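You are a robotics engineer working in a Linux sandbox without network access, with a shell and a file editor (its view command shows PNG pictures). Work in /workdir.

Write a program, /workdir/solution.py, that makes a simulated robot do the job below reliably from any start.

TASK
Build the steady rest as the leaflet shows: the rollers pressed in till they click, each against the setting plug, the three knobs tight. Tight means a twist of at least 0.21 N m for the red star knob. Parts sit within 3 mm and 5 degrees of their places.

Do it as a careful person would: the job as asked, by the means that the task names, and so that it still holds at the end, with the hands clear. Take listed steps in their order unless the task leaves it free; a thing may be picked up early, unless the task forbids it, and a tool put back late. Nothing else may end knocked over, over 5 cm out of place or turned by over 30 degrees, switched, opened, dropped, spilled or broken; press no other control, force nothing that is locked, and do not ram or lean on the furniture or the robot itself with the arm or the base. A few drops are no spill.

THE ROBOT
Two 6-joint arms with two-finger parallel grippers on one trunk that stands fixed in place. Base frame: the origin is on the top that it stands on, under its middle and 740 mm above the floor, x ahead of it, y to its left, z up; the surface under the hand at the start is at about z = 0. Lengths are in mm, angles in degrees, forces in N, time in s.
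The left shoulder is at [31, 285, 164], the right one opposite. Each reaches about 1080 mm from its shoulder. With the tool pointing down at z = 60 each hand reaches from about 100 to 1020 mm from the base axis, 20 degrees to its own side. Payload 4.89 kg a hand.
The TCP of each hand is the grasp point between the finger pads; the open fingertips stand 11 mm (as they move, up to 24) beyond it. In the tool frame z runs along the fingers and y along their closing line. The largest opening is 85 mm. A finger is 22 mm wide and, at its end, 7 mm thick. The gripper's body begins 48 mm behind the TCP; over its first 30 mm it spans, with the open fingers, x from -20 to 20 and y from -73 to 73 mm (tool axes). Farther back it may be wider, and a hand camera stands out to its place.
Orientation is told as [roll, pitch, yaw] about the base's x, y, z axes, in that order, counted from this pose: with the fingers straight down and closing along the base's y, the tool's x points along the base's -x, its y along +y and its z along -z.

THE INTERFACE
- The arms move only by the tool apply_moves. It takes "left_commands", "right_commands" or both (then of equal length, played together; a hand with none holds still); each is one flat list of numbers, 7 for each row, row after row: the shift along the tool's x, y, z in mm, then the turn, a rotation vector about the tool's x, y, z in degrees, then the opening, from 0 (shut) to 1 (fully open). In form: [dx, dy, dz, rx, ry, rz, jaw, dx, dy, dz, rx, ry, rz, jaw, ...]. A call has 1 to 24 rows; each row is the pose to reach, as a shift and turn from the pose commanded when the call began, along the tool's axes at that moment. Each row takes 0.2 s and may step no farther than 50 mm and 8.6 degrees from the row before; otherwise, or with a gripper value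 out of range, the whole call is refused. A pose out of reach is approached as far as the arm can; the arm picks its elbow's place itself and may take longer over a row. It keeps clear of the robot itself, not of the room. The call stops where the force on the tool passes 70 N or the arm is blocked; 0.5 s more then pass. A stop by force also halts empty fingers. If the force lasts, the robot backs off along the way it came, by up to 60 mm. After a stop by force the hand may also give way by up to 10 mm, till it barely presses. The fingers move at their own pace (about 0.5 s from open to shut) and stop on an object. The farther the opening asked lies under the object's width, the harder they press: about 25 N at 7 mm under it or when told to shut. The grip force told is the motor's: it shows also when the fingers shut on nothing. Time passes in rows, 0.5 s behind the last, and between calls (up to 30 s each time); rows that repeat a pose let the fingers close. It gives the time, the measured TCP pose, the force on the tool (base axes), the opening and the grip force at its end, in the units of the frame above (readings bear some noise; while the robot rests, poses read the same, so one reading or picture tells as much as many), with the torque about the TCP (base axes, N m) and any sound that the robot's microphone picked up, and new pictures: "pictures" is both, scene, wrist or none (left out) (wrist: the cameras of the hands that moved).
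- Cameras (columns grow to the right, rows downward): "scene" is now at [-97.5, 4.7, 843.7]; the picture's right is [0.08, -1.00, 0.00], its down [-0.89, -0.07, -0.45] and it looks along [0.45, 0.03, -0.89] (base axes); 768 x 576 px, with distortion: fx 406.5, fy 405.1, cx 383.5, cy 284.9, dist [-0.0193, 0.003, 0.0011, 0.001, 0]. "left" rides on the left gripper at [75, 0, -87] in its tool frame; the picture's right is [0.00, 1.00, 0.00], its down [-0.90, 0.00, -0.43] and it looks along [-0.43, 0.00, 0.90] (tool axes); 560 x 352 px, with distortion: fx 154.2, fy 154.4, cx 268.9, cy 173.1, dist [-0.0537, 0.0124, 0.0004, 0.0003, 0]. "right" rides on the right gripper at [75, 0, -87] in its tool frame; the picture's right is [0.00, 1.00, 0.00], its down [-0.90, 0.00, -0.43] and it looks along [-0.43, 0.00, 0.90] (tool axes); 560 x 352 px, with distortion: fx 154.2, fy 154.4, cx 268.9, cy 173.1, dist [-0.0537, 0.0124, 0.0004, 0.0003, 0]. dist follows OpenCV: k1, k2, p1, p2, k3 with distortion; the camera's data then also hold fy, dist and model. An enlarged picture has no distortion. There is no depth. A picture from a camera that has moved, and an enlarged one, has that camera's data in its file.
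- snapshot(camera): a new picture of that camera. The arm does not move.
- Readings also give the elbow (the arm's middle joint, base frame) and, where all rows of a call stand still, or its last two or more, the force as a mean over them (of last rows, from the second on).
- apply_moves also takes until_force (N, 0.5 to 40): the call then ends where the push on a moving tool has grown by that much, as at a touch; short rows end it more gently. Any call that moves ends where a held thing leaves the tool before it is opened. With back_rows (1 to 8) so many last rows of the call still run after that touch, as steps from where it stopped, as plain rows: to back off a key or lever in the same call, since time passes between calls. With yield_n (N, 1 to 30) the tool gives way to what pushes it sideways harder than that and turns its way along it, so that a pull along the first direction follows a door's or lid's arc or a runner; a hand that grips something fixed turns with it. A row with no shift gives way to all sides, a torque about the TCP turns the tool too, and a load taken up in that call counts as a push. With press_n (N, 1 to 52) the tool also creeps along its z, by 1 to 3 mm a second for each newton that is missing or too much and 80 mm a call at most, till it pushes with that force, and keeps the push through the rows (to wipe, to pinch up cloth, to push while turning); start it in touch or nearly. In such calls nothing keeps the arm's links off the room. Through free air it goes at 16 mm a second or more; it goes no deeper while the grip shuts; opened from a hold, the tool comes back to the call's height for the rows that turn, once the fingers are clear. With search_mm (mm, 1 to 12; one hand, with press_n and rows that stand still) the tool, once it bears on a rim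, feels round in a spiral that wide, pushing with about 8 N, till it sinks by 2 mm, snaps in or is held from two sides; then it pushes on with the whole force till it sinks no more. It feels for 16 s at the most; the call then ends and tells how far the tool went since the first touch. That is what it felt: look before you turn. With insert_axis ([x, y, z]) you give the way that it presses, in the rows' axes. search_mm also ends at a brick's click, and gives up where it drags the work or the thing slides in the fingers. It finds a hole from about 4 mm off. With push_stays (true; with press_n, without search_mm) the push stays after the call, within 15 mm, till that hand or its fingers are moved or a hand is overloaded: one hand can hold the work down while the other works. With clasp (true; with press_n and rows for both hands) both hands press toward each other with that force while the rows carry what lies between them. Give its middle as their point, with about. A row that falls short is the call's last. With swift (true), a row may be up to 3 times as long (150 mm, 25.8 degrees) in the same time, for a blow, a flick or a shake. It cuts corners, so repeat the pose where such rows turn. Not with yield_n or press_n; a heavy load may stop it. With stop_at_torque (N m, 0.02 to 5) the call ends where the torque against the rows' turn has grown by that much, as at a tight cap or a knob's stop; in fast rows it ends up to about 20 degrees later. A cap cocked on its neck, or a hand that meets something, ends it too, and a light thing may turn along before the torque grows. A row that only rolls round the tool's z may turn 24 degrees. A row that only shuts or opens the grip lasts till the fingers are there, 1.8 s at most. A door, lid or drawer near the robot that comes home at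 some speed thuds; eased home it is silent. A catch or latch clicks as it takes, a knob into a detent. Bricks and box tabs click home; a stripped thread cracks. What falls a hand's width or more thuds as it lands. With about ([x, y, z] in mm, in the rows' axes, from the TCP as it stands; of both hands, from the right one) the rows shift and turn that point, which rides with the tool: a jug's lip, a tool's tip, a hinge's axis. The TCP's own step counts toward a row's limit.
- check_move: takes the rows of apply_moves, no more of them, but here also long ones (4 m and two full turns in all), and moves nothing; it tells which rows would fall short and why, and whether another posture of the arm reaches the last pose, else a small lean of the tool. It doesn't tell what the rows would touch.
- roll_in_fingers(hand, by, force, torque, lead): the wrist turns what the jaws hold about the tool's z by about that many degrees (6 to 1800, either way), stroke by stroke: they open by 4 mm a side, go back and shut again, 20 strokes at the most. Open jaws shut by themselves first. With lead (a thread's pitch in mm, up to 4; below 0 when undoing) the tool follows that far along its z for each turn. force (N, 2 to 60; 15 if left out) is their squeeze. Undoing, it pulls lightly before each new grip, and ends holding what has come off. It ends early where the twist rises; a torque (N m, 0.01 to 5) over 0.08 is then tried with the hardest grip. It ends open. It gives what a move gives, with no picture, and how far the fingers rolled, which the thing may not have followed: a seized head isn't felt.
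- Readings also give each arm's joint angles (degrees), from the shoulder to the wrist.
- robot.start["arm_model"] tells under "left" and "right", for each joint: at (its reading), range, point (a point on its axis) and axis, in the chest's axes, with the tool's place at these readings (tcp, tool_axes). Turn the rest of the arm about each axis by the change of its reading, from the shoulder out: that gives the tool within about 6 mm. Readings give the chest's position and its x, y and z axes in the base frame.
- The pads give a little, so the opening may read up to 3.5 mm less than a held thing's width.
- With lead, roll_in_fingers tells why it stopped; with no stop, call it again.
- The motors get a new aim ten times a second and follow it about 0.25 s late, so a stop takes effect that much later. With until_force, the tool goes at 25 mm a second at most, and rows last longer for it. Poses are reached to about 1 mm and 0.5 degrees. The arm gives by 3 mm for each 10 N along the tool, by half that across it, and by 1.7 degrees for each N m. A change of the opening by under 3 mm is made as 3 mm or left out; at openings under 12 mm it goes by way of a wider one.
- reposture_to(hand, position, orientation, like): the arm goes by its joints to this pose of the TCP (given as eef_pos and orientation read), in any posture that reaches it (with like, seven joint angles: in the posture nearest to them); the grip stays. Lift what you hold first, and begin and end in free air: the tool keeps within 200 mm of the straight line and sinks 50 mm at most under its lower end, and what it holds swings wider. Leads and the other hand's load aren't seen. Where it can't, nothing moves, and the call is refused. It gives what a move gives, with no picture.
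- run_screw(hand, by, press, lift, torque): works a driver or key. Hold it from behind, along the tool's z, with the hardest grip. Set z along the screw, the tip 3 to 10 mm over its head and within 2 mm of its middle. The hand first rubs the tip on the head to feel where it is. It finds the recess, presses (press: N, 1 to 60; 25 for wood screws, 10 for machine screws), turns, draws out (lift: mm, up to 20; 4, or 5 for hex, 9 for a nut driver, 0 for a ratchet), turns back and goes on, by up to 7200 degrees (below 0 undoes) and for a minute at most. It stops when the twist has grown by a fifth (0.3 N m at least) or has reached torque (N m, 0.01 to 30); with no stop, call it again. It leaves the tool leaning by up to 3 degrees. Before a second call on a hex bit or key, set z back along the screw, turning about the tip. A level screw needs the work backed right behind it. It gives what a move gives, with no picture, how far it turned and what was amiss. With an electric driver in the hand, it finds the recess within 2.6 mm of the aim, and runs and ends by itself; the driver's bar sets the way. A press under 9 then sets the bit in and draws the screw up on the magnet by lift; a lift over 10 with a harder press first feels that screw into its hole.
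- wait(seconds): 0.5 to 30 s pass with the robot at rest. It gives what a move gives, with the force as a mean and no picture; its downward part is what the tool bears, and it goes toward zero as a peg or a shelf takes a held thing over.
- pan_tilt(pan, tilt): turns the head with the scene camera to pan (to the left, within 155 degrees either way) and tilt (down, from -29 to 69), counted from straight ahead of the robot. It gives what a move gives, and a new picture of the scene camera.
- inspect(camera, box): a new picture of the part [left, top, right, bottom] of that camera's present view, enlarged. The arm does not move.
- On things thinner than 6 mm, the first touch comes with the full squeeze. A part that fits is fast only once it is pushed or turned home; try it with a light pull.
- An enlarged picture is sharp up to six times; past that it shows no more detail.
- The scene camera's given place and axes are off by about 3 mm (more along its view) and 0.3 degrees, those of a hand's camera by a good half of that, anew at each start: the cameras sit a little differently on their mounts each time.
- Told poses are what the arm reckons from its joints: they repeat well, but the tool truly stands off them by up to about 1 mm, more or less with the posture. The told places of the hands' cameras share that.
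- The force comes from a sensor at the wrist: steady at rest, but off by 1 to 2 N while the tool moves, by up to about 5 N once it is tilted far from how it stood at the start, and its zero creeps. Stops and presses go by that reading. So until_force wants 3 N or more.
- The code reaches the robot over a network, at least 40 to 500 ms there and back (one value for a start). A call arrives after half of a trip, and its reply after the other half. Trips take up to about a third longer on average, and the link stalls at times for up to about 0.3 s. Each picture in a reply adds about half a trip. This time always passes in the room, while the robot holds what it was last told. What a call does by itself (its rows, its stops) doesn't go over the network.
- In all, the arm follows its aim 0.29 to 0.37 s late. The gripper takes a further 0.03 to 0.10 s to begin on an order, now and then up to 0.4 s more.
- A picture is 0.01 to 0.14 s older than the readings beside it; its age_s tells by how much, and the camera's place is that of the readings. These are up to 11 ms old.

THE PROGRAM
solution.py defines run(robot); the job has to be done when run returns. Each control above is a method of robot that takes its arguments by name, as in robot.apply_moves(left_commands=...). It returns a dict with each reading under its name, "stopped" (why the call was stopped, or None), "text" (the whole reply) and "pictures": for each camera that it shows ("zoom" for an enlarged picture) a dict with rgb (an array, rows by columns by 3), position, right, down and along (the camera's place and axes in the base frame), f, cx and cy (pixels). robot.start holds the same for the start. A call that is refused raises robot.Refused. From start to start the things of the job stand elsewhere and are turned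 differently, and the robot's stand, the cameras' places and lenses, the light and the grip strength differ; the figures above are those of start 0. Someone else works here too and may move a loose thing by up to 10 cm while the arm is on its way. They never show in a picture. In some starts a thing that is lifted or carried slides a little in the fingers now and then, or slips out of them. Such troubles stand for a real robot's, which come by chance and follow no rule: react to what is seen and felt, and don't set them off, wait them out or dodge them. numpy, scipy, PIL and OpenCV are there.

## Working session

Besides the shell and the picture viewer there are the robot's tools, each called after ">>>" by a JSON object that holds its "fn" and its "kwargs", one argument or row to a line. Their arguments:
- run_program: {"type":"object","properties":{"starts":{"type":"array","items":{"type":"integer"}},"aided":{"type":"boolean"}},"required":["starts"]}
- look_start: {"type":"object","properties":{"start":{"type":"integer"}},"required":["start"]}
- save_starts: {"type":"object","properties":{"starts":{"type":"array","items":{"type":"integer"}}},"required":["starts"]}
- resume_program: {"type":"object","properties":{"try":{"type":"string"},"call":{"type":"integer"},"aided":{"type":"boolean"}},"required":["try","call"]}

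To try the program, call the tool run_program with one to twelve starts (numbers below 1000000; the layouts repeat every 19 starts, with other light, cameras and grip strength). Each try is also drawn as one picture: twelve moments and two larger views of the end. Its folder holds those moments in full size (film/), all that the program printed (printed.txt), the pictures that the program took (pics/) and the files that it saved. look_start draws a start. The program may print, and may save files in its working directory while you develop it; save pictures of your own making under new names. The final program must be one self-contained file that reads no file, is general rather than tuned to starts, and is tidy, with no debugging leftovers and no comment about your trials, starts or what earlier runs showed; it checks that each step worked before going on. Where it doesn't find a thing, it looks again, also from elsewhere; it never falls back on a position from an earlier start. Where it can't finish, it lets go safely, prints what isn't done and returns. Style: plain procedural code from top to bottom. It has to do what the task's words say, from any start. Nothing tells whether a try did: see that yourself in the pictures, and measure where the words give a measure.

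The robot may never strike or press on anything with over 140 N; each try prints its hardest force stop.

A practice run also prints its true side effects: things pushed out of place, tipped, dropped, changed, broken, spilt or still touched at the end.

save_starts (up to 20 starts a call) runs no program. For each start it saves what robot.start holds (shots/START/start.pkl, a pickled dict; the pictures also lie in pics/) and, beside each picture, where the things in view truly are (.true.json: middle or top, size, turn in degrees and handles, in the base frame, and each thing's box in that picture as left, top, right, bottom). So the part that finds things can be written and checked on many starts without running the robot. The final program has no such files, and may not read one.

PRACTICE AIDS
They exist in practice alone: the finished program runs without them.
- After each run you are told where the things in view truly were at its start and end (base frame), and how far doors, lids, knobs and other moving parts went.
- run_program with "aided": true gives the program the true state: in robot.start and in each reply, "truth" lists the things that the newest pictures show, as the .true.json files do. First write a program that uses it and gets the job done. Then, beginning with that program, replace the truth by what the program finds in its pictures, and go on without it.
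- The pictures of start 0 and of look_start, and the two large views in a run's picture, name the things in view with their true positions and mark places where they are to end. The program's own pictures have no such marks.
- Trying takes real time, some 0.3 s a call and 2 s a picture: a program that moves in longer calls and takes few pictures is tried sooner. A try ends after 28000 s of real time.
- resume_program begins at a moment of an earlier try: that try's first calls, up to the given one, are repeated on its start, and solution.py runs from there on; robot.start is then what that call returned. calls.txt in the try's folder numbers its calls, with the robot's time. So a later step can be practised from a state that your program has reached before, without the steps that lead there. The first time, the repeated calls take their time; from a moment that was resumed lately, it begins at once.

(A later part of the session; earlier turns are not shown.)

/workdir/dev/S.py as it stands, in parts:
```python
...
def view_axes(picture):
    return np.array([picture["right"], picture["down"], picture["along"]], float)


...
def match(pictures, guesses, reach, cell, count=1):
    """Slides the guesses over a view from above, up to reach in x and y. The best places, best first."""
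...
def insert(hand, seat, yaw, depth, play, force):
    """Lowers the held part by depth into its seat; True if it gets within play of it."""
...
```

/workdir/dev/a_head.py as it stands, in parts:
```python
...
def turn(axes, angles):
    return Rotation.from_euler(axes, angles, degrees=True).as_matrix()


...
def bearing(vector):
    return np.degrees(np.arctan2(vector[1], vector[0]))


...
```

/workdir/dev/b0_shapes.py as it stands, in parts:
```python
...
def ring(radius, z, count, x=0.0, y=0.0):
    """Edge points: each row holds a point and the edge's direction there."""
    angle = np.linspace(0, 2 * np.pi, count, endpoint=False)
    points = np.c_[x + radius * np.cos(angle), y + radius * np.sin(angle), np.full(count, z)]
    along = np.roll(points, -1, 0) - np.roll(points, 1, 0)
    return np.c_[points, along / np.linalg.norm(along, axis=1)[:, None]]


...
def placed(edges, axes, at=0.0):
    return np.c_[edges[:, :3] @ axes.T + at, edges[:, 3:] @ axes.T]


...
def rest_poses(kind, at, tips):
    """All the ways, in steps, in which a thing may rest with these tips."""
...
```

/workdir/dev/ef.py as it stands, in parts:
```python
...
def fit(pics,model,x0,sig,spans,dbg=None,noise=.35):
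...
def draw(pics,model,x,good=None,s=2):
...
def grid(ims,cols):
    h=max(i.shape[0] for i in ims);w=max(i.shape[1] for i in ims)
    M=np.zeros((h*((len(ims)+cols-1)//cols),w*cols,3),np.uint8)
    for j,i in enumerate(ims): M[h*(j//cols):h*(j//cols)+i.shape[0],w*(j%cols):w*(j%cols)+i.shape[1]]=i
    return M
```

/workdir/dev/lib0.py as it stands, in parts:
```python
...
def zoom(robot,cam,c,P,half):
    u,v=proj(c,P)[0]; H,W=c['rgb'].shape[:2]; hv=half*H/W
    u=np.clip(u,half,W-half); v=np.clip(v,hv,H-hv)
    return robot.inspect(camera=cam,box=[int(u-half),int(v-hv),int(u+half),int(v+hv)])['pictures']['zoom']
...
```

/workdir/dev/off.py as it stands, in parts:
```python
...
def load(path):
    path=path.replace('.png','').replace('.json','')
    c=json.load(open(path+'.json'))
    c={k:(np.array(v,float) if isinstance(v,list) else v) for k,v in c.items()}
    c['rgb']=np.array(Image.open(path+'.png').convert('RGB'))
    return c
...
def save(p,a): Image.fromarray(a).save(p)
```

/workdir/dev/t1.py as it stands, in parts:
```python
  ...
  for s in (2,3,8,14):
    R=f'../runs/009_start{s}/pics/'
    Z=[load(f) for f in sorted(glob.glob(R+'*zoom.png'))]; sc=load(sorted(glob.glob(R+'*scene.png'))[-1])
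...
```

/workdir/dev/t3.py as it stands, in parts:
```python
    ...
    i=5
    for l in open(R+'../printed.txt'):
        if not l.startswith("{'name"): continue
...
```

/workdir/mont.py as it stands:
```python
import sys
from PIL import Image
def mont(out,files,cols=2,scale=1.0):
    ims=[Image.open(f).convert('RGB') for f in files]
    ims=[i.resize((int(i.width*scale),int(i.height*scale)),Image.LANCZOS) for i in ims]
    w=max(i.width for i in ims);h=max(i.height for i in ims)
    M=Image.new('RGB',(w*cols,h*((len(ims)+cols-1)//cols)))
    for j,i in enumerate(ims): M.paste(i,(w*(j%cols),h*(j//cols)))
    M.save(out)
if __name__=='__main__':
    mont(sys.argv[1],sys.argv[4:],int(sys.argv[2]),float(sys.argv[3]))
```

```bash
cd /workdir; cat runs/010_start4/log.txt | cut -c1-260; echo; cut -c1-230 runs/010_start12/log.txt | grep -v survey | head -90
```

```text
18 survey ['frame[360.7, 141.3, 32.0]y0.0t0.0s0.54u0.48', 'leaflet[540.7, 119.4, 0.0]y3.0t0.0s0.83u0.00', 'rack[450.7, -122.2, 7.5]y0.1t0.0s0.73u0.65', 'plug[197.6, 24.0, 26.0]y0.0t0.0s0.86u0.00', 'arm[370.4, 308.4, 7.0]y-172.0t0.0s0.75u0.00', 'arm[148.4, 258.
18 the plug
47 calib right [0.3, -0.3, 0.0, 0.0, 0.0, -0.12, -0.22, 0.25, -0.14, 0.07, 0.04, -0.0] 0.69
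56   ident ['plug[197.3, 23.2, 26.8]y0.0t0.0s0.73u0.92', 'plug[184.7, 40.2, 15.2]y90.2t90.0s0.23u0.04']
64   take plug [197.32, 23.18, 53.83, 0.0, 0.0] [-0.12, 0.12, 0.37] 30.0 [-0.8, -0.8, 0.1]
70   held plug [0.47, 0.47, 0.3] [0.11, 0.15, -0.0] [0.88, 0.88] 30.0
83   insert plug [-0.32, -0.34, 16.53] [-0.22, 0.06, 0.43] [0.3, -0.7, -2.8]
91   seat plug[359.7, 140.2, 44.6]y-0.1t0.5s0.68u0.87 [-0.28, 0.12, 0.56]
91 arm 1
98   ident ['arm[370.5, 307.5, 6.5]y-171.9t0.0s0.83u0.84', 'arm[366.9, 310.0, 14.1]y8.4t90.0s0.47u0.47']
108   take arm [388.32, 310.01, 24.5, 8.13, 0.0] [0.38, -0.01, 0.5] 22.0 [0.3, -0.9, -0.1]
120   set down [170.0, 50.0, 25.65, -29.29, 0.0] [170.5, 50.0, 25.2] [-0.1, -0.4, -2.1]
130   ident ['arm[154.7, 59.3, 6.4]y150.9t0.0s0.65u0.97', 'arm[153.5, 63.5, 13.5]y150.8t90.0s0.39u0.51']
141   take arm [170.37, 50.51, 24.45, -29.14, 0.0] [0.43, 0.29, -0.25] 22.0 [-0.3, -0.4, 0.4]
150   set down [170.0, 50.0, 24.79, -29.29, 0.0] [169.8, 50.0, 24.6] [0.0, -0.4, -1.9]
165   ident ['arm[147.6, 256.8, 7.1]y-98.1t0.0s0.67u0.96', 'arm[158.3, 252.0, 10.2]y82.3t90.0s0.37u0.26']
175   take arm [150.14, 274.59, 25.07, 81.85, 0.0] [0.26, 0.01, -0.17] 22.0 [-0.3, -0.3, 0.5]
177   ! None stopped in row 19 (right hand): the held thing left the tool; the commanded pose is now the measured one [170.0, 275.2, 44.5]
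183 SETBACK arm 1: the arm slipped out of the fingers
202 survey ['frame[360.7, 141.3, 32.0]y0.0t0.0s0.52u0.49', 'leaflet[540.7, 119.4, 0.0]y3.0t0.0s0.84u0.00', 'rack[450.7, -122.2, 7.5]y0.1t0.0s0.74u0.65', 'arm[154.4, 60.0, 7.0]y152.0t0.0s0.79u0.00', 'arm[406.4, 392.4, 7.0]y16.0t0.0s0.67u0.00', 'arm[150.8, 283.2
202 arm 1
228   ident ['arm[154.2, 58.8, 6.9]y150.7t0.0s0.65u0.88', 'arm[153.2, 62.8, 12.7]y150.9t90.0s0.38u0.40']
243   take arm [169.87, 50.04, 24.88, 150.74, 0.0] [-0.07, 0.16, 0.32] 22.0 [-0.1, -0.2, 0.6]
244   ! thud stopped in row 5 (right hand): the held thing left the tool; the commanded pose is now the measured one [192.1, 69.4, 124.8]
247 SETBACK arm 1: the arm slipped out of the fingers
267 survey ['frame[360.7, 141.3, 32.0]y0.0t0.0s0.52u0.48', 'leaflet[540.7, 119.4, 0.0]y3.0t0.0s0.84u0.00', 'rack[450.7, -122.2, 7.5]y0.1t0.0s0.74u0.65', 'arm[184.4, -24.0, 7.0]y172.0t0.0s0.78u0.00', 'arm[406.4, 392.4, 7.0]y16.0t0.0s0.67u0.00', 'arm[150.8, 283.
267 arm 1
310 calib left [1.52, 0.89, 0.0, 0.0, 0.0, -0.04, -0.7, 0.61, 2.12, -0.14, -0.02, -0.01] 0.75
310 SETBACK arm 1: neither hand can get at the arm

20 the plug
46 calib right [0.4, -0.21, 0.0, 0.0, 0.0, 0.19, 0.54, 0.64, -3.8, 0.17, -0.02, -0.0] 0.77
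53   ident ['plug[322.3, -141.0, 26.4]y0.0t0.0s0.83u0.74', 'plug[323.8, -149.9, 14.6]y0.0t90.0s0.35u0.18']
61   take plug [322.31, -141.03, 53.42, -75.0, 0.0] [0.09, 0.03, 0.68] 29.9 [-0.4, 0.2, 1.4]
68   held plug [0.04, 0.29, -0.2] [0.09, 0.06, -0.0] [0.8, 0.8] 29.9
75   insert plug [-0.15, 0.04, 16.72] [0.15, 0.04, 0.32] [0.4, 0.8, -2.7]
82   seat plug[359.2, -9.5, 44.2]y0.0t0.7s0.55u0.72 [-0.04, 0.3, 0.22]
82 arm 1
88   ident ['arm[303.8, 159.1, 6.0]y-151.6t0.0s0.74u0.96', 'arm[300.3, 161.3, 9.8]y28.4t90.0s0.41u0.47']
96   take arm [319.64, 167.69, 23.98, 28.37, 0.0] [-0.14, 0.61, 0.12] 22.0 [-0.6, 1.2, 0.2]
104   held arm [-0.03, -0.73, -0.27] [0.1, -0.28, -0.36] [0.74, 0.75] 22.0
118   insert arm [0.27, -0.03, 23.83] [0.37, -0.03, -0.87] [-0.2, 0.6, -2.1]
125   seat arm[392.5, 47.3, 38.7]y60.2t0.4s0.81u0.90 [0.24, -0.04, -0.31]
125 arm 2
133   ident ['arm[174.8, 142.7, 6.6]y159.1t0.0s0.67u0.95', 'arm[171.1, 140.8, 13.2]y159.1t90.0s0.39u0.49']
141   take arm [191.65, 136.32, 24.56, -20.92, 0.0] [-0.05, 0.48, 0.04] 22.0 [-0.7, 0.5, 0.2]
146   held arm [-0.2, 0.54, 0.36] [-0.1, -0.49, -0.0] [0.86, 0.87] 22.0
160   insert arm [0.09, 0.31, 24.65] [0.09, 0.11, -0.45] [-0.3, 1.0, -1.9]
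168   seat arm[293.1, -10.0, 39.0]y-180.0t1.2s0.89u0.83 [-0.16, -0.19, -0.03]
168 arm 3
174   ident ['arm[464.4, 159.7, 6.3]y-46.1t0.0s0.54u0.93', 'arm[460.2, 159.1, 11.1]y133.9t90.0s0.31u0.44']
182   take arm [451.91, 172.67, 24.26, -46.08, 0.0] [-0.21, 0.23, -0.16] 22.0 [-0.3, 0.9, 0.6]
188   held arm [-0.7, -0.53, 0.8] [0.17, -0.69, -0.09] [0.83, 0.86] 22.0
202   insert arm [0.14, 0.63, 24.43] [-0.06, 0.53, -1.17] [-0.9, 1.0, -1.6]
210   seat arm[391.9, -65.5, 37.6]y-60.2t0.4s0.78u0.90 [-0.35, 1.47, -1.35]
210 roller 1
215   ident ['roller[443.2, -144.8, 12.8]y0.1t0.0s0.76u0.98', 'roller[434.0, -146.2, 12.2]y90.7t90.0s0.22u0.23', 'roller[441.7, -146.1, 11.3]y-0.0t180.0s0.32u0.25']
223   take roller [443.15, -144.78, 40.8, -90.0, 0.0] [0.35, 0.28, 0.4] 22.0 [0.2, 1.0, 0.8]
228   held roller [-0.56, -0.47, 0.64] [-0.18, -0.58, -0.02] [0.86, 0.87] 22.0
228   arm arm[392.6, 47.3, 38.7]y60.0t0.4s0.62u0.65 [-0.0, 0.03, 0.0]
238   insert roller [-0.03, -0.08, 13.9] [0.17, -0.08, 2.2] [-0.2, 0.9, 1.4]
238   ! snap stopped in row 12 (right hand): the force on the tool changed by as much as was asked; the commanded pose now lies on the row's line, as far along as the tool got [375.3, 16.7, 76.4]
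242   press [-0.2, 0.3, -1.3] [0.7, 0.8, 0.8] snap
243   relax [-0.2, -0.2, -1.3] [-0.3, 2.0, 0.1]
246   slide -4.6 25.97 [0.1, 1.5, 0.2]
254   seat roller[372.4, 12.1, 47.4]y60.2t0.2s0.84u0.96 [-0.1, 0.31, 0.05]
254 roller 2
262   ident ['roller[522.6, -195.4, 12.4]y0.0t0.0s0.83u0.90', 'roller[533.4, -196.9, 11.1]y-98.8t90.0s0.22u0.21', 'roller[523.6, -193.9, 11.6]y-0.0t180.0s0.39u0.20']
270   take roller [522.64, -195.38, 40.36, -0.0, 0.0] [0.16, -0.12, -0.16] 21.6 [-0.3, 1.7, 0.8]
272   ! None stopped in row 7 (right hand): the held thing left the tool; the commanded pose is now the measured one [459.7, -112.5, 125.6]
275 SETBACK roller 2: the roller slipped out of the fingers
289 roller 2
310   ident ['roller[448.5, -156.7, 8.7]y0.0t0.0s0.63u0.34', 'roller[445.1, -163.4, 11.8]y-77.4t90.0s0.21u0.22', 'roller[449.9, -156.0, 11.4]y-0.0t180.0s0.64u0.78']
323   take roller [449.87, -168.5, 23.7, -90.0, 55.0] [0.33, -0.1, -0.2] 22.0 [-0.9, 1.3, 2.0]
334   set down [370.0, 200.0, 23.67, -37.71, -35.0] [369.7, 199.6, 25.9] [-0.3, -0.3, -0.5]
343   ident ['roller[383.8, 189.9, 11.8]y-0.0t0.0s0.21u0.16', 'roller[379.8, 193.1, 10.2]y52.2t90.0s0.45u0.54', 'roller[388.3, 193.4, 11.6]y-0.0t180.0s0.20u0.16']
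351   take roller [384.5, 189.43, 24.25, -37.78, 0.0] [0.1, 0.27, 0.15] 21.6 [0.0, 1.2, 0.2]
359   set down [370.0, 200.0, 25.16, -37.71, 0.0] [370.3, 200.1, 24.5] [-0.2, 0.9, 0.5]
368   ident ['roller[366.4, 196.0, 11.0]y-0.0t0.0s0.22u0.16', 'roller[362.0, 199.0, 10.4]y51.8t90.0s0.44u0.48', 'roller[368.9, 197.3, 11.3]y-0.0t180.0s0.20u0.14']
377   take roller [376.57, 187.51, 23.7, -38.16, 55.0] [0.13, -0.01, 0.1] 21.6 [-1.7, 1.7, 2.9]
388   set down [370.0, 200.0, 30.68, -37.71, -35.0] [369.9, 199.9, 30.2] [-0.3, -0.1, 0.1]
397   ident ['roller[379.9, 192.0, 11.7]y-0.0t0.0s0.70u0.80', 'roller[390.2, 193.5, 12.6]y-79.7t90.0s0.20u0.19', 'roller[380.6, 190.3, 11.5]y-0.0t180.0s0.32u0.17']
405   take roller [379.85, 191.99, 39.68, 0.0, 0.0] [-0.05, 0.21, 0.32] 22.0 [-0.1, 1.0, 1.2]
410   held roller [-0.31, 0.2, -0.52] [0.01, -1.41, 0.0] [0.94, 0.92] 22.0
410   arm arm[293.3, -10.1, 39.0]y179.9t1.2s0.63u0.69 [0.2, -0.13, 0.0]
422   insert roller [-0.97, 0.15, 13.4] [-0.37, 0.35, 2.2] [-0.4, 1.2, 0.8]
422   ! snap stopped in row 12 (right hand): the force on the tool changed by as much as was asked; the commanded pose now lies on the row's line, as far along as the tool got [329.1, -10.2, 75.0]
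425   press [-0.1, -0.2, -1.2] [0.3, 0.9, 1.0] snap
426   relax [-0.2, -0.2, -1.2] [0.6, 1.0, 0.0]
430   slide -5.6 24.67 [-1.1, 0.8, 0.5]
438   seat roller[333.6, -9.8, 47.6]y-180.0t0.8s0.82u0.95 [-0.66, 0.14, 0.39]
438 roller 3
445   ident ['roller[449.2, -324.8, 16.7]y0.0t0.0s0.69u0.88', 'roller[441.0, -339.3, 9.8]y-89.8t90.0s0.26u0.29', 'roller[451.3, -323.8, 12.3]y-0.0t180.0s0.35u0.21']
452   take roller [449.24, -324.78, 44.74, 0.0, 0.0] [0.06, -0.42, -0.24] 22.0 [0.2, 1.0, 0.5]
460   held roller [-0.9, 0.27, 1.33] [-0.35, -0.78, -0.03] [0.98, 0.97] 22.0
460   arm arm[391.5, -65.1, 37.6]y-60.1t0.4s0.63u0.64 [-0.52, 0.4, 0.0]
467   insert roller [0.15, 0.08, 13.94] [0.25, -0.42, 3.54] [-0.6, 1.2, 1.6]
467   ! snap stopped in row 12 (right hand): the force on the tool changed by as much as was asked; the commanded pose now lies on the row's line, as far along as the tool got [373.5, -34.8, 76.2]
470   press [-0.8, -0.1, -2.0] [-0.2, 1.2, 0.9] snap
472   relax [0.2, 0.5, -1.8] [-1.4, -1.1, 1.0]
474   slide -2.41 26.36 [-1.2, 1.0, 0.6]
482   seat roller[372.7, -31.7, 47.9]y-60.2t0.5s0.82u0.99 [-0.19, -0.1, 0.64]
482 knob 1
490   ident ['knob[374.8, -210.2, 11.3]y48.3t0.0s0.81u0.66', 'knob[375.1, -209.0, 14.1]y109.0t90.0s0.32u0.17', 'knob[375.4, -210.1, 16.2]y45.3t180.0s0.44u0.29']
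497   take knob [374.82, -210.19, 33.28, 15.0, 0.0] [0.28, 0.19, -0.08] 29.7 [0.1, 0.9, 0.4]
506   held knob [-1.9, -0.13, 0.31] [-0.39, -0.02, 0.49] [0.4, 0.67] 29.7
511   insert knob [-0.01, 0.0, 10.18] [-0.81, -0.1, 5.68] [0.1, 0.4, 0.6]
522   stroke [-0.2, 0.4, -1.0] [-1.5, -6.0, 3.8]
524   pull True [-0.3, 0.4, -1.0] [-0.8, -3.3, 0.4]
588   roll None 910.0 [-0.4, -0.4, -3.9] [0.3, 0.4, 0.2]
588   ! None the twist at the wrist rose to the torque asked for [399.6, 59.1, 79.6]
654   roll the twist at the wrist rose to the torque asked for 743.0 [-0.4, -0.2, -6.3] [0.2, 0.2, -0.1]
659   seat knob[398.9, 59.8, 59.3]y60.7t0.5s0.61u0.41 [-0.29, 0.34, 1.29]
659 SETBACK knob 1: the knob isn't tight
674 knob 1
696   ident ['knob[290.9, -227.6, 12.3]y7.4t0.0s0.87u0.60', 'knob[290.4, -228.1, 16.7]y49.2t90.0s0.35u0.25', 'knob[289.9, -228.5, 9.1]y6.7t180.0s0.46u0.26']
704   take knob [290.89, -227.64, 34.27, 0.0, 0.0] [0.51, -0.16, 0.13] 29.7 [0.3, 0.3, 0.8]
706 SETBACK knob 1: the frame is out of reach
716   set down [170.0, -75.0, 34.18, -39.41, 0.0] [169.4, -75.3, 34.2] [0.0, 0.9, 0.9]
732 knob 1
```

```bash
cd /workdir; cut -c1-200 runs/010_start2/log.txt | grep -v -e survey -e ident | sed -e 's/stopped in row.*asked;.*got/T/' | head -80
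```

```text
20 the plug
44 calib left [-2.04, -0.37, 0.0, 0.0, 0.0, -0.33, 1.19, -1.34, 0.69, 0.09, 0.03, 0.01] 0.78
50   not there plug[75.8, -183.2, 26.0]y0.0t0.0s0.84u0.00
54   not there plug[75.8, -183.2, 26.0]y0.0t0.0s0.51u0.00
66   take plug [74.59, -184.47, 53.24, -150.0, 0.0] [0.61, -0.53, 0.26] 29.6 [0.3, -0.4, 0.4]
72   held plug [0.31, -0.82, -0.26] [-0.21, 0.38, 0.0] [0.86, 0.86] 29.6
80   insert plug [0.92, 0.24, 16.71] [0.52, -0.06, 12.21] [-0.8, 0.3, -2.2]
80   ! None stopped in row 3 (left hand): it sank and bears again, or is held from two sides; the commanded pose is now the measured one [260.2, -10.1, 71.5]
88   feel , 0.0, 0.0], [0.0, 1.0, 0.0], [0.0, 0.0, 1.0]]
head pan, tilt: [-0.1, 62.0]
stopped in row 3 (left hand): it sank and bears again, or is held from two sides; the commanded pose is now the measured one [-0.38, -0.36, 0.61]
94   seat plug[259.8, -10.3, 44.7]y-0.2t0.3s0.77u0.76 [-0.21, 0.09, 0.72]
94 arm 1
107   take arm [246.92, -241.48, 24.54, 1.39, 0.0] [-0.42, -0.32, 0.26] 22.0 [0.9, -0.2, 0.5]
116   held arm [-0.67, -0.11, 0.12] [-0.16, 0.35, 0.21] [0.83, 0.83] 22.0
127   insert arm [-0.18, 0.55, 24.62] [-0.08, 0.45, 6.12] [0.2, 0.0, -1.4]
127 SETBACK arm 1: the arm doesn't go over its stud
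138   set down [420.0, 375.0, 25.67, -75.44, 0.0] [419.1, 375.0, 25.2] [-0.1, 0.1, -1.3]
152 arm 1
176 calib right [0.25, -0.11, 0.0, 0.0, 0.0, -0.16, -0.1, -0.34, -3.74, -0.06, 0.05, 0.0] 0.8
198   take arm [394.92, 213.66, 24.05, -99.52, 0.0] [-0.12, 0.34, 0.65] 22.0 [0.1, -0.5, 1.2]
205   held arm [-1.88, 0.1, 0.06] [0.0, -0.41, -0.18] [0.93, 0.93] 22.0
219   insert arm [-0.11, -0.12, 24.44] [-0.41, -0.52, -1.16] [0.5, -0.2, -1.5]
226   seat arm[292.9, 46.9, 38.5]y60.4t0.4s0.72u0.94 [-0.44, -0.75, -0.52]
226 arm 2
239   take arm [225.32, 310.47, 24.1, 25.54, 0.0] [0.48, -0.07, 0.7] 22.0 [-0.2, -1.6, 4.4]
245   held arm [0.15, 0.61, 0.46] [-0.04, 0.25, 0.34] [0.85, 0.85] 22.0
259   insert arm [-0.58, -0.24, 24.95] [-0.48, 0.06, -1.15] [0.6, 1.3, -2.2]
265   seat arm[193.1, -9.5, 38.3]y179.7t0.2s0.88u0.96 [-1.21, -0.06, -0.67]
265 arm 3
298   take arm [418.92, 374.62, 24.27, 104.33, 0.0] [-0.12, 0.08, -0.17] 22.0 [-0.7, -0.3, 1.0]
298   ! None stopped in row 5 (left hand): the held thing left the tool; the commanded pose is now the measured one [419.1, 374.9, 43.7]
299 SETBACK arm 3: the arm slipped out of the fingers
313 arm 3
342   take arm [418.68, 374.68, 23.78, 104.46, 0.0] [0.22, 0.12, 0.62] 22.0 [-0.2, 0.0, 1.8]
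352   held arm [-1.3, -0.36, -0.09] [0.02, -0.6, 0.26] [0.84, 0.84] 22.0
365   insert arm [0.13, 0.18, 24.07] [0.03, -0.32, -0.83] [0.3, 0.4, -1.8]
372   seat arm[292.5, -67.2, 38.9]y-60.6t0.8s0.77u0.61 [-0.38, 0.49, -0.14]
372 roller 1
384   take roller [291.5, -177.47, 40.16, -60.0, 0.0] [-0.5, 0.17, 0.14] 21.5 [-0.1, -1.0, 0.3]
390   held roller [-0.19, -0.08, 0.08] [-0.14, -1.39, -0.02] [0.75, 0.75] 21.5
390   arm arm[292.3, 45.4, 38.5]y60.1t0.4s0.69u0.75 [-0.77, -1.42, 0.0]
400   insert roller [-0.31, 0.56, 13.77] [0.49, 0.36, 1.57] [-0.4, -0.2, 0.9]
400   ! snap None [274.9, 14.8, 70.9]
403   press [0.0, 0.2, -5.3] [-3.6, 0.3, 16.6] snap
405   relax [-0.4, 0.9, -5.2] [-0.5, -0.1, -2.0]
408   slide -4.55 25.09 [-0.1, 1.1, -0.5]
414   seat roller[272.8, 11.1, 46.6]y60.3t1.2s0.76u0.97 [0.27, -0.36, 4.02]
414 roller 2
427   take roller [349.93, -275.6, 44.09, -90.0, 0.0] [-0.33, 0.5, 0.21] 22.0 [0.0, -0.2, -0.4]
434   held roller [0.91, -0.49, -0.74] [-0.5, -0.67, -0.03] [0.87, 0.88] 22.0
434   arm arm[193.2, -10.5, 38.3]y179.5t0.2s0.67u0.75 [0.05, -1.12, 0.0]
443   insert roller [0.34, -0.05, 13.88] [0.34, 0.05, 10.08] [0.0, -0.1, -1.5]
443   ! None stopped in row 3 (left hand): it sank and bears again, or is held from two sides; the commanded pose is now the measured one [230.2, -11.2, 76.1]
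453   feel , 0.0, 0.0], [0.0, 1.0, 0.0], [0.0, 0.0, 1.0]]
head pan, tilt: [-0.1, 62.0]
stopped in row 3 (left hand): it sank and bears again, or is held from two sides; the commanded pose is now the measured one [0.54, -0.85, 2.18]
453   ! snap None [230.4, -10.8, 69.1]
456   press [0.2, 0.4, -7.0] [0.7, 6.4, 14.6] snap
458   relax [0.1, 0.4, -7.0] [2.7, 3.4, 2.2]
459   slide -0.1 29.66 [-0.1, 0.2, -1.0]
466   seat roller[229.4, -11.0, 47.4]y179.7t0.7s0.81u0.67 [-0.34, 0.13, 5.75]
466 roller 3
480   take roller [305.68, -324.69, 24.58, 1.68, 0.0] [0.32, -0.81, 0.22] 21.5 [-0.6, -0.2, 0.2]
489   set down [195.0, -275.0, 25.25, 21.89, 0.0] [195.0, -274.7, 24.5] [-0.7, -0.9, 0.2]
503   take roller [197.46, -281.01, 24.37, 21.72, 0.0] [0.44, -0.39, 0.23] 21.5 [-0.3, -0.1, -0.5]
512   set down [195.0, -275.0, 25.26, 21.89, 0.0] [195.0, -275.3, 24.4] [-0.1, 0.7, -0.3]
526   take roller [195.07, -277.53, 24.27, 21.28, 0.0] [0.23, -0.17, 0.13] 21.5 [-0.1, -0.3, 0.5]
535   set down [195.0, -275.0, 25.14, 21.89, 0.0] [195.2, -275.1, 24.4] [-0.3, -0.3, -0.1]
549   take roller [196.33, -277.76, 24.24, 21.86, 0.0] [-0.23, 0.56, 0.46] 21.5 [-0.4, -0.2, 0.5]
558   set down [195.0, -275.0, 25.47, 21.89, 0.0] [195.0, -275.4, 24.5] [-0.2, -0.2, 0.5]
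572   take roller [194.69, -274.03, 24.22, 21.36, 0.0] [0.31, 0.03, 0.28] 21.5 [-0.5, 0.6, 0.6]
574   ! None stopped in row 5 (left hand): the held thing left the tool; the commanded pose is now the measured one [195.4, -274.9, 57.4]
576 SETBACK roller 3: the roller slipped out of the fingers
591 roller 3
614   not there roller[175.3, -229.6, 12.0]y0.0t0.0s0.00u0.00
618   not there roller[175.4, -229.3, 12.0]y0.0t0.0s0.00u0.00
632   take roller [185.84, -246.81, 23.7, -60.0, 55.0] [-0.04, 0.21, 0.5] 21.5 [0.8, 0.0, 0.9]
644   set down [370.0, 225.0, 23.37, -100.72, -35.0] [369.8, 225.2, 26.3] [0.4, 0.5, -1.8]
660   take roller [364.15, 194.56, 23.7, -101.25, 55.0] [0.15, -0.26, -0.4] 21.5 [-0.4, -0.9, 1.5]
```

```bash
cd /workdir; ls runs/010_start12/pics | grep zoom.png | tail -14 | tr '\n' ' '; python mont.py view/a.png 3 0.9 $(ls runs/010_start12/pics/*zoom.png | tail -13 | head -5) $(ls runs/010_start12/pics/*zoom.png | tail -6 | head -1)
```

```text
354_zoom.png 358_zoom.png 361_zoom.png 372_zoom.png 386_zoom.png 389_zoom.png 397_zoom.png 398_zoom.png 404_zoom.png 407_zoom.png 430_zoom.png 431_zoom.png 437_zoom.png 440_zoom.png 
```

View /workdir/view/a.png

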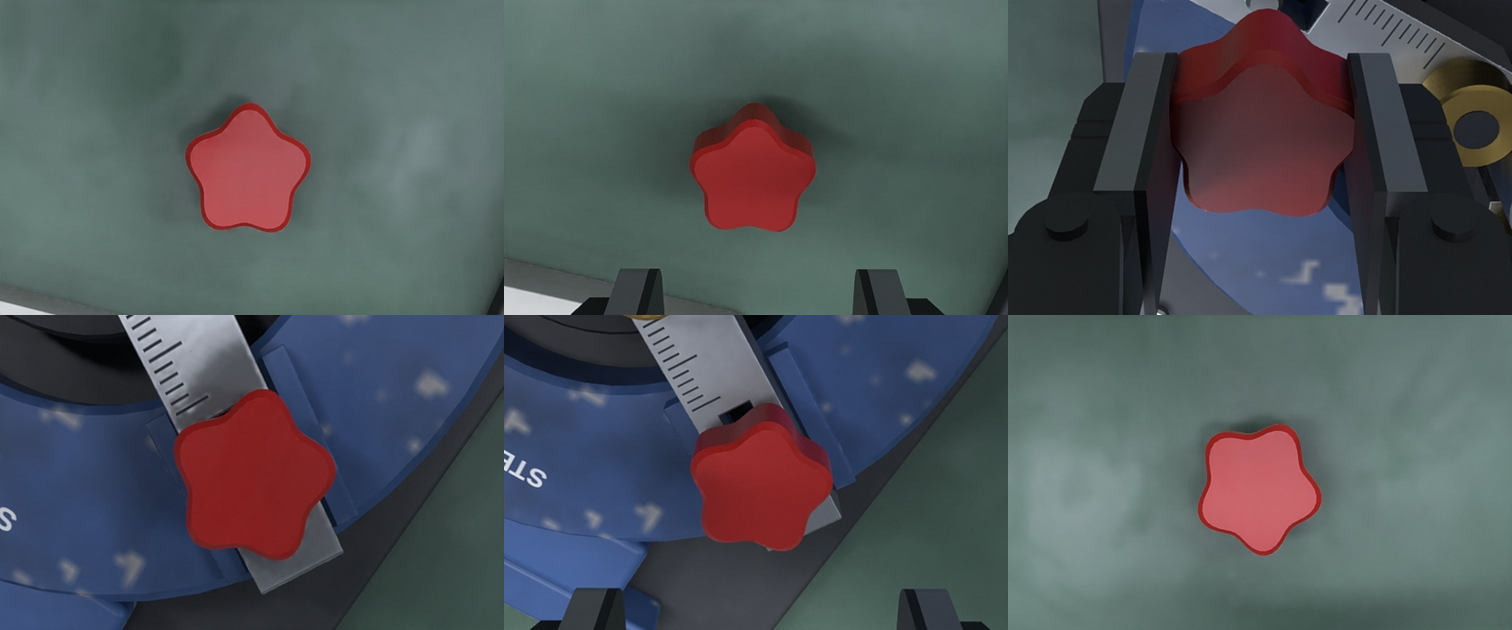

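```bash
cd /workdir; grep -B1 "not there" runs/010_start2/log.txt | grep ident | cut -c1-220; tail -22 runs/010_start2/log.txt | grep -v survey | cut -c1-200; grep -n inspect runs/010_start2/calls.txt | awk '{print $1,$2,$3}' | tr '\n' ';' | cut -c1-100; head -3 runs/010_start2/calls.txt | cut -c1-200
```

```text
50   ident ['plug[74.5, -184.4, 26.3]y-0.0t0.0s0.83u0.56', 'plug[87.8, -177.7, 16.0]y120.4t90.0s0.21u0.06']
54   ident ['plug[74.9, -184.6, 26.6]y0.0t0.0s0.85u0.55', 'plug[63.6, -191.4, 14.2]y109.9t90.0s0.22u0.07']
614   ident ['roller[178.6, -234.2, 11.2]y-0.0t0.0s0.63u0.31', 'roller[182.8, -239.1, 9.0]y-139.9t90.0s0.19u0.24', 'roller[179.4, -235.7, 12.5]y-0.0t180.0s0.65u0.57']
618   ident ['roller[179.2, -233.7, 11.4]y0.0t0.0s0.62u0.24', 'roller[182.3, -239.4, 10.2]y-139.5t90.0s0.20u0.25', 'roller[179.5, -235.8, 11.5]y-0.0t180.0s0.65u0.60']
730   ident ['knob[165.4, -189.6, 14.8]y55.4t0.0s0.68u0.44', 'knob[167.1, -189.9, 14.2]y48.2t90.0s0.33u0.20', 'knob[168.0, -191.9, 13.0]y53.8t180.0s0.39u0.22']
952   ident ['knob[123.4, -271.5, 11.0]y3.3t0.0s0.74u0.50', 'knob[122.8, -272.2, 16.2]y48.5t90.0s0.31u0.18', 'knob[124.1, -271.9, 15.9]y2.9t180.0s0.43u0.30']
958   ident ['knob[123.3, -271.4, 12.3]y3.2t0.0s0.73u0.47', 'knob[123.5, -272.2, 15.8]y50.1t90.0s0.32u0.16', 'knob[123.8, -271.7, 18.2]y3.3t180.0s0.44u0.32']
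962   ident ['knob[123.2, -271.4, 12.6]y2.8t0.0s0.72u0.52', 'knob[124.0, -272.5, 14.4]y120.3t90.0s0.32u0.18', 'knob[124.1, -272.4, 17.0]y-0.5t180.0s0.42u0.22']
967   ident ['knob[123.0, -271.3, 13.0]y1.4t0.0s0.72u0.40', 'knob[122.9, -271.9, 16.6]y47.3t90.0s0.32u0.21', 'knob[123.8, -271.6, 17.9]y3.4t180.0s0.42u0.31']
1008   ident ['knob[121.7, -271.0, 14.9]y2.7t0.0s0.73u0.50', 'knob[123.8, -272.1, 14.8]y119.8t90.0s0.31u0.22', 'knob[124.0, -271.8, 16.4]y1.8t180.0s0.43u0.29']
1012   ident ['knob[123.3, -271.5, 11.7]y3.1t0.0s0.73u0.55', 'knob[123.0, -272.2, 16.2]y47.5t90.0s0.31u0.21', 'knob[123.9, -272.3, 16.7]y-1.0t180.0s0.43u0.26']
1016   ident ['knob[123.4, -271.3, 11.9]y3.1t0.0s0.72u0.51', 'knob[123.9, -272.1, 14.5]y119.6t90.0s0.32u0.20', 'knob[124.1, -271.7, 16.8]y3.0t180.0s0.43u0.31']
1021   ident ['knob[122.8, -271.3, 13.4]y1.2t0.0s0.71u0.38', 'knob[123.7, -272.5, 15.3]y119.7t90.0s0.31u0.21', 'knob[123.5, -272.0, 13.4]y1.5t180.0s0.42u0.20']
929 knob 1
952   ident ['knob[123.4, -271.5, 11.0]y3.3t0.0s0.74u0.50', 'knob[122.8, -272.2, 16.2]y48.5t90.0s0.31u0.18', 'knob[124.1, -271.9, 15.9]y2.9t180.0s0.43u0.30']
952   not there knob[123.3, -268.9, 12.0]y0.0t0.0s0.00u0.00
958   ident ['knob[123.3, -271.4, 12.3]y3.2t0.0s0.73u0.47', 'knob[123.5, -272.2, 15.8]y50.1t90.0s0.32u0.16', 'knob[123.8, -271.7, 18.2]y3.3t180.0s0.44u0.32']
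958   not there knob[121.6, -271.7, 12.0]y0.0t0.0s0.00u0.00
962   ident ['knob[123.2, -271.4, 12.6]y2.8t0.0s0.72u0.52', 'knob[124.0, -272.5, 14.4]y120.3t90.0s0.32u0.18', 'knob[124.1, -272.4, 17.0]y-0.5t180.0s0.42u0.22']
962   not there knob[122.0, -271.7, 12.0]y0.0t0.0s0.00u0.00
967   ident ['knob[123.0, -271.3, 13.0]y1.4t0.0s0.72u0.40', 'knob[122.9, -271.9, 16.6]y47.3t90.0s0.32u0.21', 'knob[123.8, -271.6, 17.9]y3.4t180.0s0.42u0.31']
967   not there knob[121.9, -271.5, 12.0]y0.0t0.0s0.00u0.00
967 SETBACK knob 1: the knob can't be made out
984 knob 1
1008   ident ['knob[121.7, -271.0, 14.9]y2.7t0.0s0.73u0.50', 'knob[123.8, -272.1, 14.8]y119.8t90.0s0.31u0.22', 'knob[124.0, -271.8, 16.4]y1.8t180.0s0.43u0.29']
1008   not there knob[123.3, -268.9, 12.0]y0.0t0.0s0.00u0.00
1012   ident ['knob[123.3, -271.5, 11.7]y3.1t0.0s0.73u0.55', 'knob[123.0, -272.2, 16.2]y47.5t90.0s0.31u0.21', 'knob[123.9, -272.3, 16.7]y-1.0t180.0s0.43u0.26']
1012   not there knob[121.8, -271.5, 12.0]y0.0t0.0s0.00u0.00
1016   ident ['knob[123.4, -271.3, 11.9]y3.1t0.0s0.72u0.51', 'knob[123.9, -272.1, 14.5]y119.6t90.0s0.32u0.20', 'knob[124.1, -271.7, 16.8]y3.0t180.0s0.43u0.31']
1016   not there knob[121.8, -271.7, 12.0]y0.0t0.0s0.00u0.00
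1021   ident ['knob[122.8, -271.3, 13.4]y1.2t0.0s0.71u0.38', 'knob[123.7, -272.5, 15.3]y119.7t90.0s0.31u0.21', 'knob[123.5, -272.0, 13.4]y1.5t180.0s0.42u0.20']
1021   not there knob[121.8, -271.7, 12.0]y0.0t0.0s0.00u0.00
1021 SETBACK knob 1: the knob can't be made out
6:6 21.1 s;7:7 21.4 s;12:12 39.3 s;15:15 43.9 s;22:22 47.9 s;25:25 49.8 s;26:26 50.1 s;30:30 52.3 s;
1 5.7 s apply_moves
2 11.1 s apply_moves
3 17.7 s apply_moves
```

```bash
cd /workdir; cat > dev/pk.py <<'EOF'
import re,glob
def pics(run,t0,t1):
    out=[]
    for l in open(f'/workdir/runs/{run}/calls.txt'):
        w=l.split()
        if w[-1]=='inspect' and t0<=float(w[1])<=t1: out+=glob.glob(f'/workdir/runs/{run}/pics/{int(w[0]):03d}_zoom.png')
    return out
if __name__=='__main__':
    import sys; sys.path.insert(0,'/workdir'); from mont import mont
    F=[]
    for a in sys.argv[3:]:
        r,t0,t1=a.split(':');F+=pics(r,float(t0),float(t1))
    print([f.split('/')[-1][:-9] for f in F]); mont('/workdir/view/a.png',F,int(sys.argv[1]),float(sys.argv[2]))
EOF
ls runs/010_start2/pics | head -20 | tr '\n' ' '; python dev/pk.py 3 0.9 010_start2:46:50.5 010_start2:608:615 010_start2:945:952.5
```

```text
000_left.json 000_left.png 000_right.json 000_right.png 000_scene.json 000_scene.png 008_scene.json 008_scene.png 009_zoom.json 009_zoom.png 010_zoom.json 010_zoom.png 017_zoom.json 017_zoom.png 020_zoom.json 020_zoom.png 028_zoom.json 028_zoom.png 032_zoom.json 032_zoom.png ['561']
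```

```bash
cd /workdir; python - <<'EOF'
s=open('dev/pk.py').read()
s=s.replace('''    out=[]
    for l in open(f'/workdir/runs/{run}/calls.txt'):
        w=l.split()
        if w[-1]=='inspect' and t0<=float(w[1])<=t1: out+=glob.glob(f'/workdir/runs/{run}/pics/{int(w[0]):03d}_zoom.png')
    return out''','''    T=[float(l.split()[1]) for l in open(f'/workdir/runs/{run}/calls.txt') if l.split()[-1]=='inspect']
    F=sorted(glob.glob(f'/workdir/runs/{run}/pics/*_zoom.png'),key=lambda f:int(f.split('/')[-1].split('_')[0]))
    assert len(T)==len(F),(len(T),len(F))
    return [f for t,f in zip(T,F) if t0<=t<=t1]''')
open('dev/pk.py','w').write(s)
EOF
python dev/pk.py 3 0.9 010_start2:46:50 010_start2:608:614 010_start2:945:952
```

```text
['028', '032', '455', '610']
```

View /workdir/view/a.png

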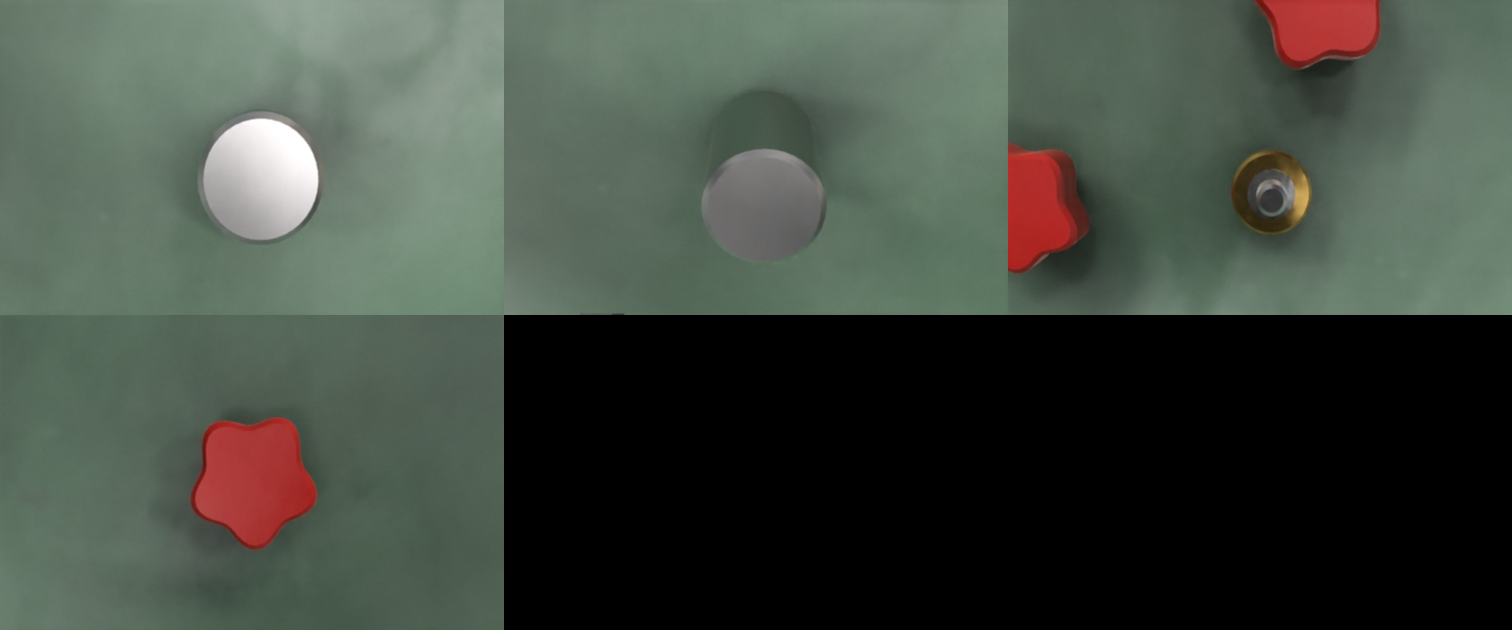

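```bash
cd /workdir/dev; cat > m5.py <<'EOF'
from t1 import *
import pk,ef
from off import load
def star(r,a,b,z,n=100):
    t=np.arange(n)*2*np.pi/n
    return ring(r+a*np.cos(5*t)+b*np.cos(10*t),z,n)
for run,t0,t1,xy in (('010_start12',483,491,(375,-210.5)),('010_start12',690,697,(291,-227.6)),('010_start12',655,660,(399.2,59.6)),('010_start2',940,952.5,(123,-271.4))):
    P=[load(f) for f in pk.pics(run,t0,t1)][:2]
    z=58 if t0==655 else 12
    g=match(P[:1],[dict(p,at=np.array([*xy,z])) for p in rest_poses('knob',xy,[0])],8,.4)[0]
    yaw=bearing(g['axes'][:,0])
    K=dict(x=g['at'][0],y=g['at'][1],x2=g['at'][0],y2=g['at'][1],yaw=yaw,r0=14.05,a0=1.68,b0=0,r1=15.3,a1=1.8,b1=0,z1=10.5,z2=1)
    def model(v):
        p=dict(zip(K,v));out=[]
        for i,c in enumerate(P):
            at=np.array([p['x2'],p['y2'],z] if i else [p['x'],p['y'],z])
            E=[star(p['r0'],p['a0'],p['b0'],12),star(p['r1'],p['a1'],p['b1'],p['z1'])]
            if i:
                s=(c['position']-g['at'])@g['axes'];e0=star(15.3,1.8,0,0);m=(e0[:,4]*s[0]-e0[:,3]*s[1])/np.hypot(*s[:2])>.4
                E.append(star(p['r1'],p['a1'],p['b1'],p['z2'])[m])
            out.append((c,placed(np.vstack(E),turn('z',p['yaw']),at)))
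        return out
    x,sd,r,w,good=ef.fit(P,model,list(K.values()),[2,2,2,2,5,.5,.3,.2,.5,.3,.2,.7,2],[5,4,3,2,2,2])
    print({k:round(float(a),2) for k,a in zip(K,x)},good.mean().round(2))
    if t0==483: save('../view/a.png',grid([d[250:900,500:1200] for d in ef.draw(P,model,x,good,3)],2))
EOF
python m5.py
```

```text
{'x': 374.68, 'y': -210.28, 'x2': 373.33, 'y2': -210.82, 'yaw': 48.41, 'r0': 13.54, 'a0': 1.61, 'b0': 0.0, 'r1': 14.83, 'a1': 1.77, 'b1': 0.01, 'z1': 10.28, 'z2': 0.83} 0.87
{'x': 290.82, 'y': -227.93, 'x2': 289.57, 'y2': -227.84, 'yaw': 7.33, 'r0': 13.54, 'a0': 1.62, 'b0': 0.0, 'r1': 14.82, 'a1': 1.77, 'b1': 0.0, 'z1': 10.35, 'z2': 0.94} 0.88
{'x': 399.56, 'y': 59.36, 'x2': 398.46, 'y2': 58.89, 'yaw': 59.31, 'r0': 13.51, 'a0': 1.62, 'b0': 0.0, 'r1': 14.83, 'a1': 1.77, 'b1': 0.01, 'z1': 10.47, 'z2': -2.57} 0.87
{'x': 124.49, 'y': -269.77, 'x2': 124.47, 'y2': -269.95, 'yaw': 3.41, 'r0': 13.92, 'a0': 1.64, 'b0': -0.01, 'r1': 15.22, 'a1': 1.82, 'b1': 0.0, 'z1': 10.11, 'z2': 1.02} 0.79
```

View /workdir/view/a.png

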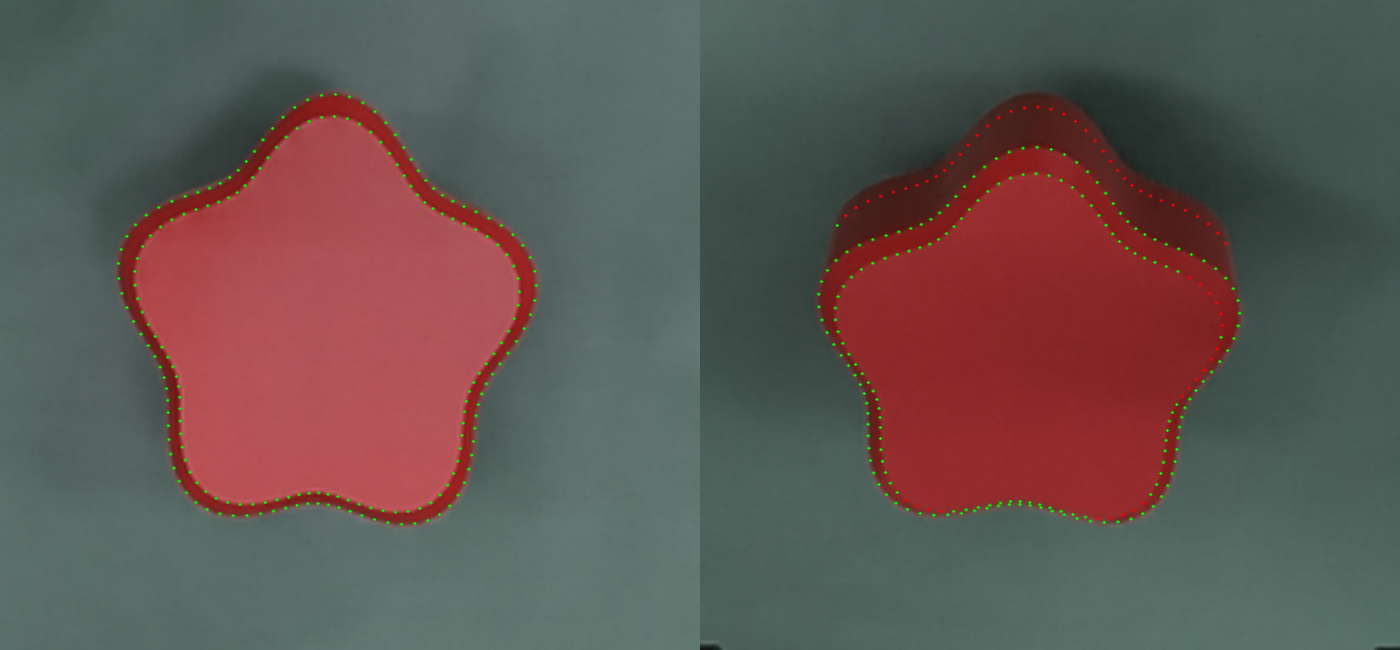

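```bash
cd /workdir/dev; cat > t4.py <<'EOF'
from t1 import *
import ef
np.set_printoptions(precision=2,suppress=True)
for s in (8,14):
    R=f'../runs/009_start{s}/pics/'
    Z=[load(f) for f in sorted(glob.glob(R+'*zoom.png'))]
    i=5
    for l in open(R+'../printed.txt'):
        if not l.startswith("{'name"): continue
        t=ast.literal_eval(l[:l.index('}')+1]); at=np.array([float(v) for v in l[l.rindex('[')+1:l.rindex(']')].split()])
        p=Z[i]; i+=3 if t['tilt'] else 1
        T=view_axes(p).T@ef.CAMAX
        c=p['position']-T@[75,0,-87]; cmd=np.array(t['centre'])+[0,0,95]
        print(s,'cam-cmd',c-cmd,'read-cmd',at-cmd,'cam-read',c-at,'lean',np.degrees(T[:2,2]))
EOF
python t4.py; cat ../runs/009_start8/pics/022_zoom.json
```

```text
8 cam-cmd [ 0.21  0.14 -0.59] read-cmd [ 0.5  0.  -0.3] cam-read [-0.29  0.14 -0.29] lean [ 0.05 -0.03]
8 cam-cmd [-0.67 -0.06 -0.46] read-cmd [-0.3 -0.4 -0.3] cam-read [-0.37  0.34 -0.16] lean [ 0.06 -0.19]
8 cam-cmd [-0.05 -0.22 -0.18] read-cmd [ 0.3 -0.5  0.2] cam-read [-0.35  0.28 -0.38] lean [ 0.06 -0.14]
8 cam-cmd [-0.26 -0.22 -0.7 ] read-cmd [-0.2 -0.4 -0.3] cam-read [-0.06  0.18 -0.4 ] lean [ 0.2  -0.19]
8 cam-cmd [-0.32  0.34  0.21] read-cmd [0.2 0.1 0.4] cam-read [-0.52  0.24 -0.19] lean [-0.13  0.06]
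8 cam-cmd [-0.3   0.15 -0.27] read-cmd [ 0.3  0.2 -0.3] cam-read [-0.6  -0.05  0.03] lean [ 0.12 -0.01]
8 cam-cmd [-0.17  0.33 -0.32] read-cmd [ 0.1 -0.2 -0.1] cam-read [-0.27  0.53 -0.22] lean [0.06 0.14]
8 cam-cmd [-0.72  0.66  0.5 ] read-cmd [-0.4  0.6  0.6] cam-read [-0.32  0.06 -0.1 ] lean [-0.05  0.11]
8 cam-cmd [ 0.14  0.93 -0.02] read-cmd [0.2 0.4 0.1] cam-read [-0.06  0.53 -0.12] lean [-0.18  0.01]
8 cam-cmd [-0.33  0.02 -0.68] read-cmd [-0.2 -0.1 -0.3] cam-read [-0.13  0.12 -0.38] lean [0.15 0.22]
14 cam-cmd [-0.03 -0.51 -0.7 ] read-cmd [ 0.4 -0.1 -0.3] cam-read [-0.43 -0.41 -0.4 ] lean [-0.01  0.  ]
14 cam-cmd [-1.13 -0.26  0.  ] read-cmd [-0.5  0.1  0.7] cam-read [-0.63 -0.36 -0.7 ] lean [0.09 0.03]
14 cam-cmd [-0.68 -1.05 -0.08] read-cmd [ 0.2 -0.8  0.4] cam-read [-0.88 -0.25 -0.48] lean [-0.18 -0.13]
14 cam-cmd [-0.23 -0.31 -0.72] read-cmd [ 0.1  0.1 -0.1] cam-read [-0.33 -0.41 -0.62] lean [0.18 0.04]
14 cam-cmd [-0.32 -0.34  0.17] read-cmd [0.  0.  0.5] cam-read [-0.32 -0.34 -0.33] lean [-0.17  0.03]
14 cam-cmd [-0.55 -0.41 -0.15] read-cmd [ 0.1 -0.1  0.2] cam-read [-0.65 -0.31 -0.35] lean [ 0.06 -0.21]
14 cam-cmd [-0.26 -0.32 -0.49] read-cmd [ 0.2 -0.1 -0.1] cam-read [-0.46 -0.22 -0.39] lean [-0.03 -0.06]
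14 cam-cmd [-0.59  0.48 -1.03] read-cmd [-0.2  0.7 -0.5] cam-read [-0.39 -0.22 -0.53] lean [-0.17  0.09]
14 cam-cmd [-0.35 -0.03 -0.42] read-cmd [0.4 0.4 0. ] cam-read [-0.75 -0.43 -0.42] lean [ 0.03 -0.05]
14 cam-cmd [-1.1  -0.18 -0.36] read-cmd [-0.3  0.2  0.3] cam-read [-0.8  -0.38 -0.66] lean [-0.09 -0.18]
{"position": [280.2, -275.6, 207.4], "right": [-0.8105, 0.5857, -0.001], "down": [0.5282, 0.7315, 0.4313], "along": [0.2533, 0.3489, -0.9023], "f": 565.1, "cx": 281.6, "cy": 205.4, "age_s": 0.075}
```

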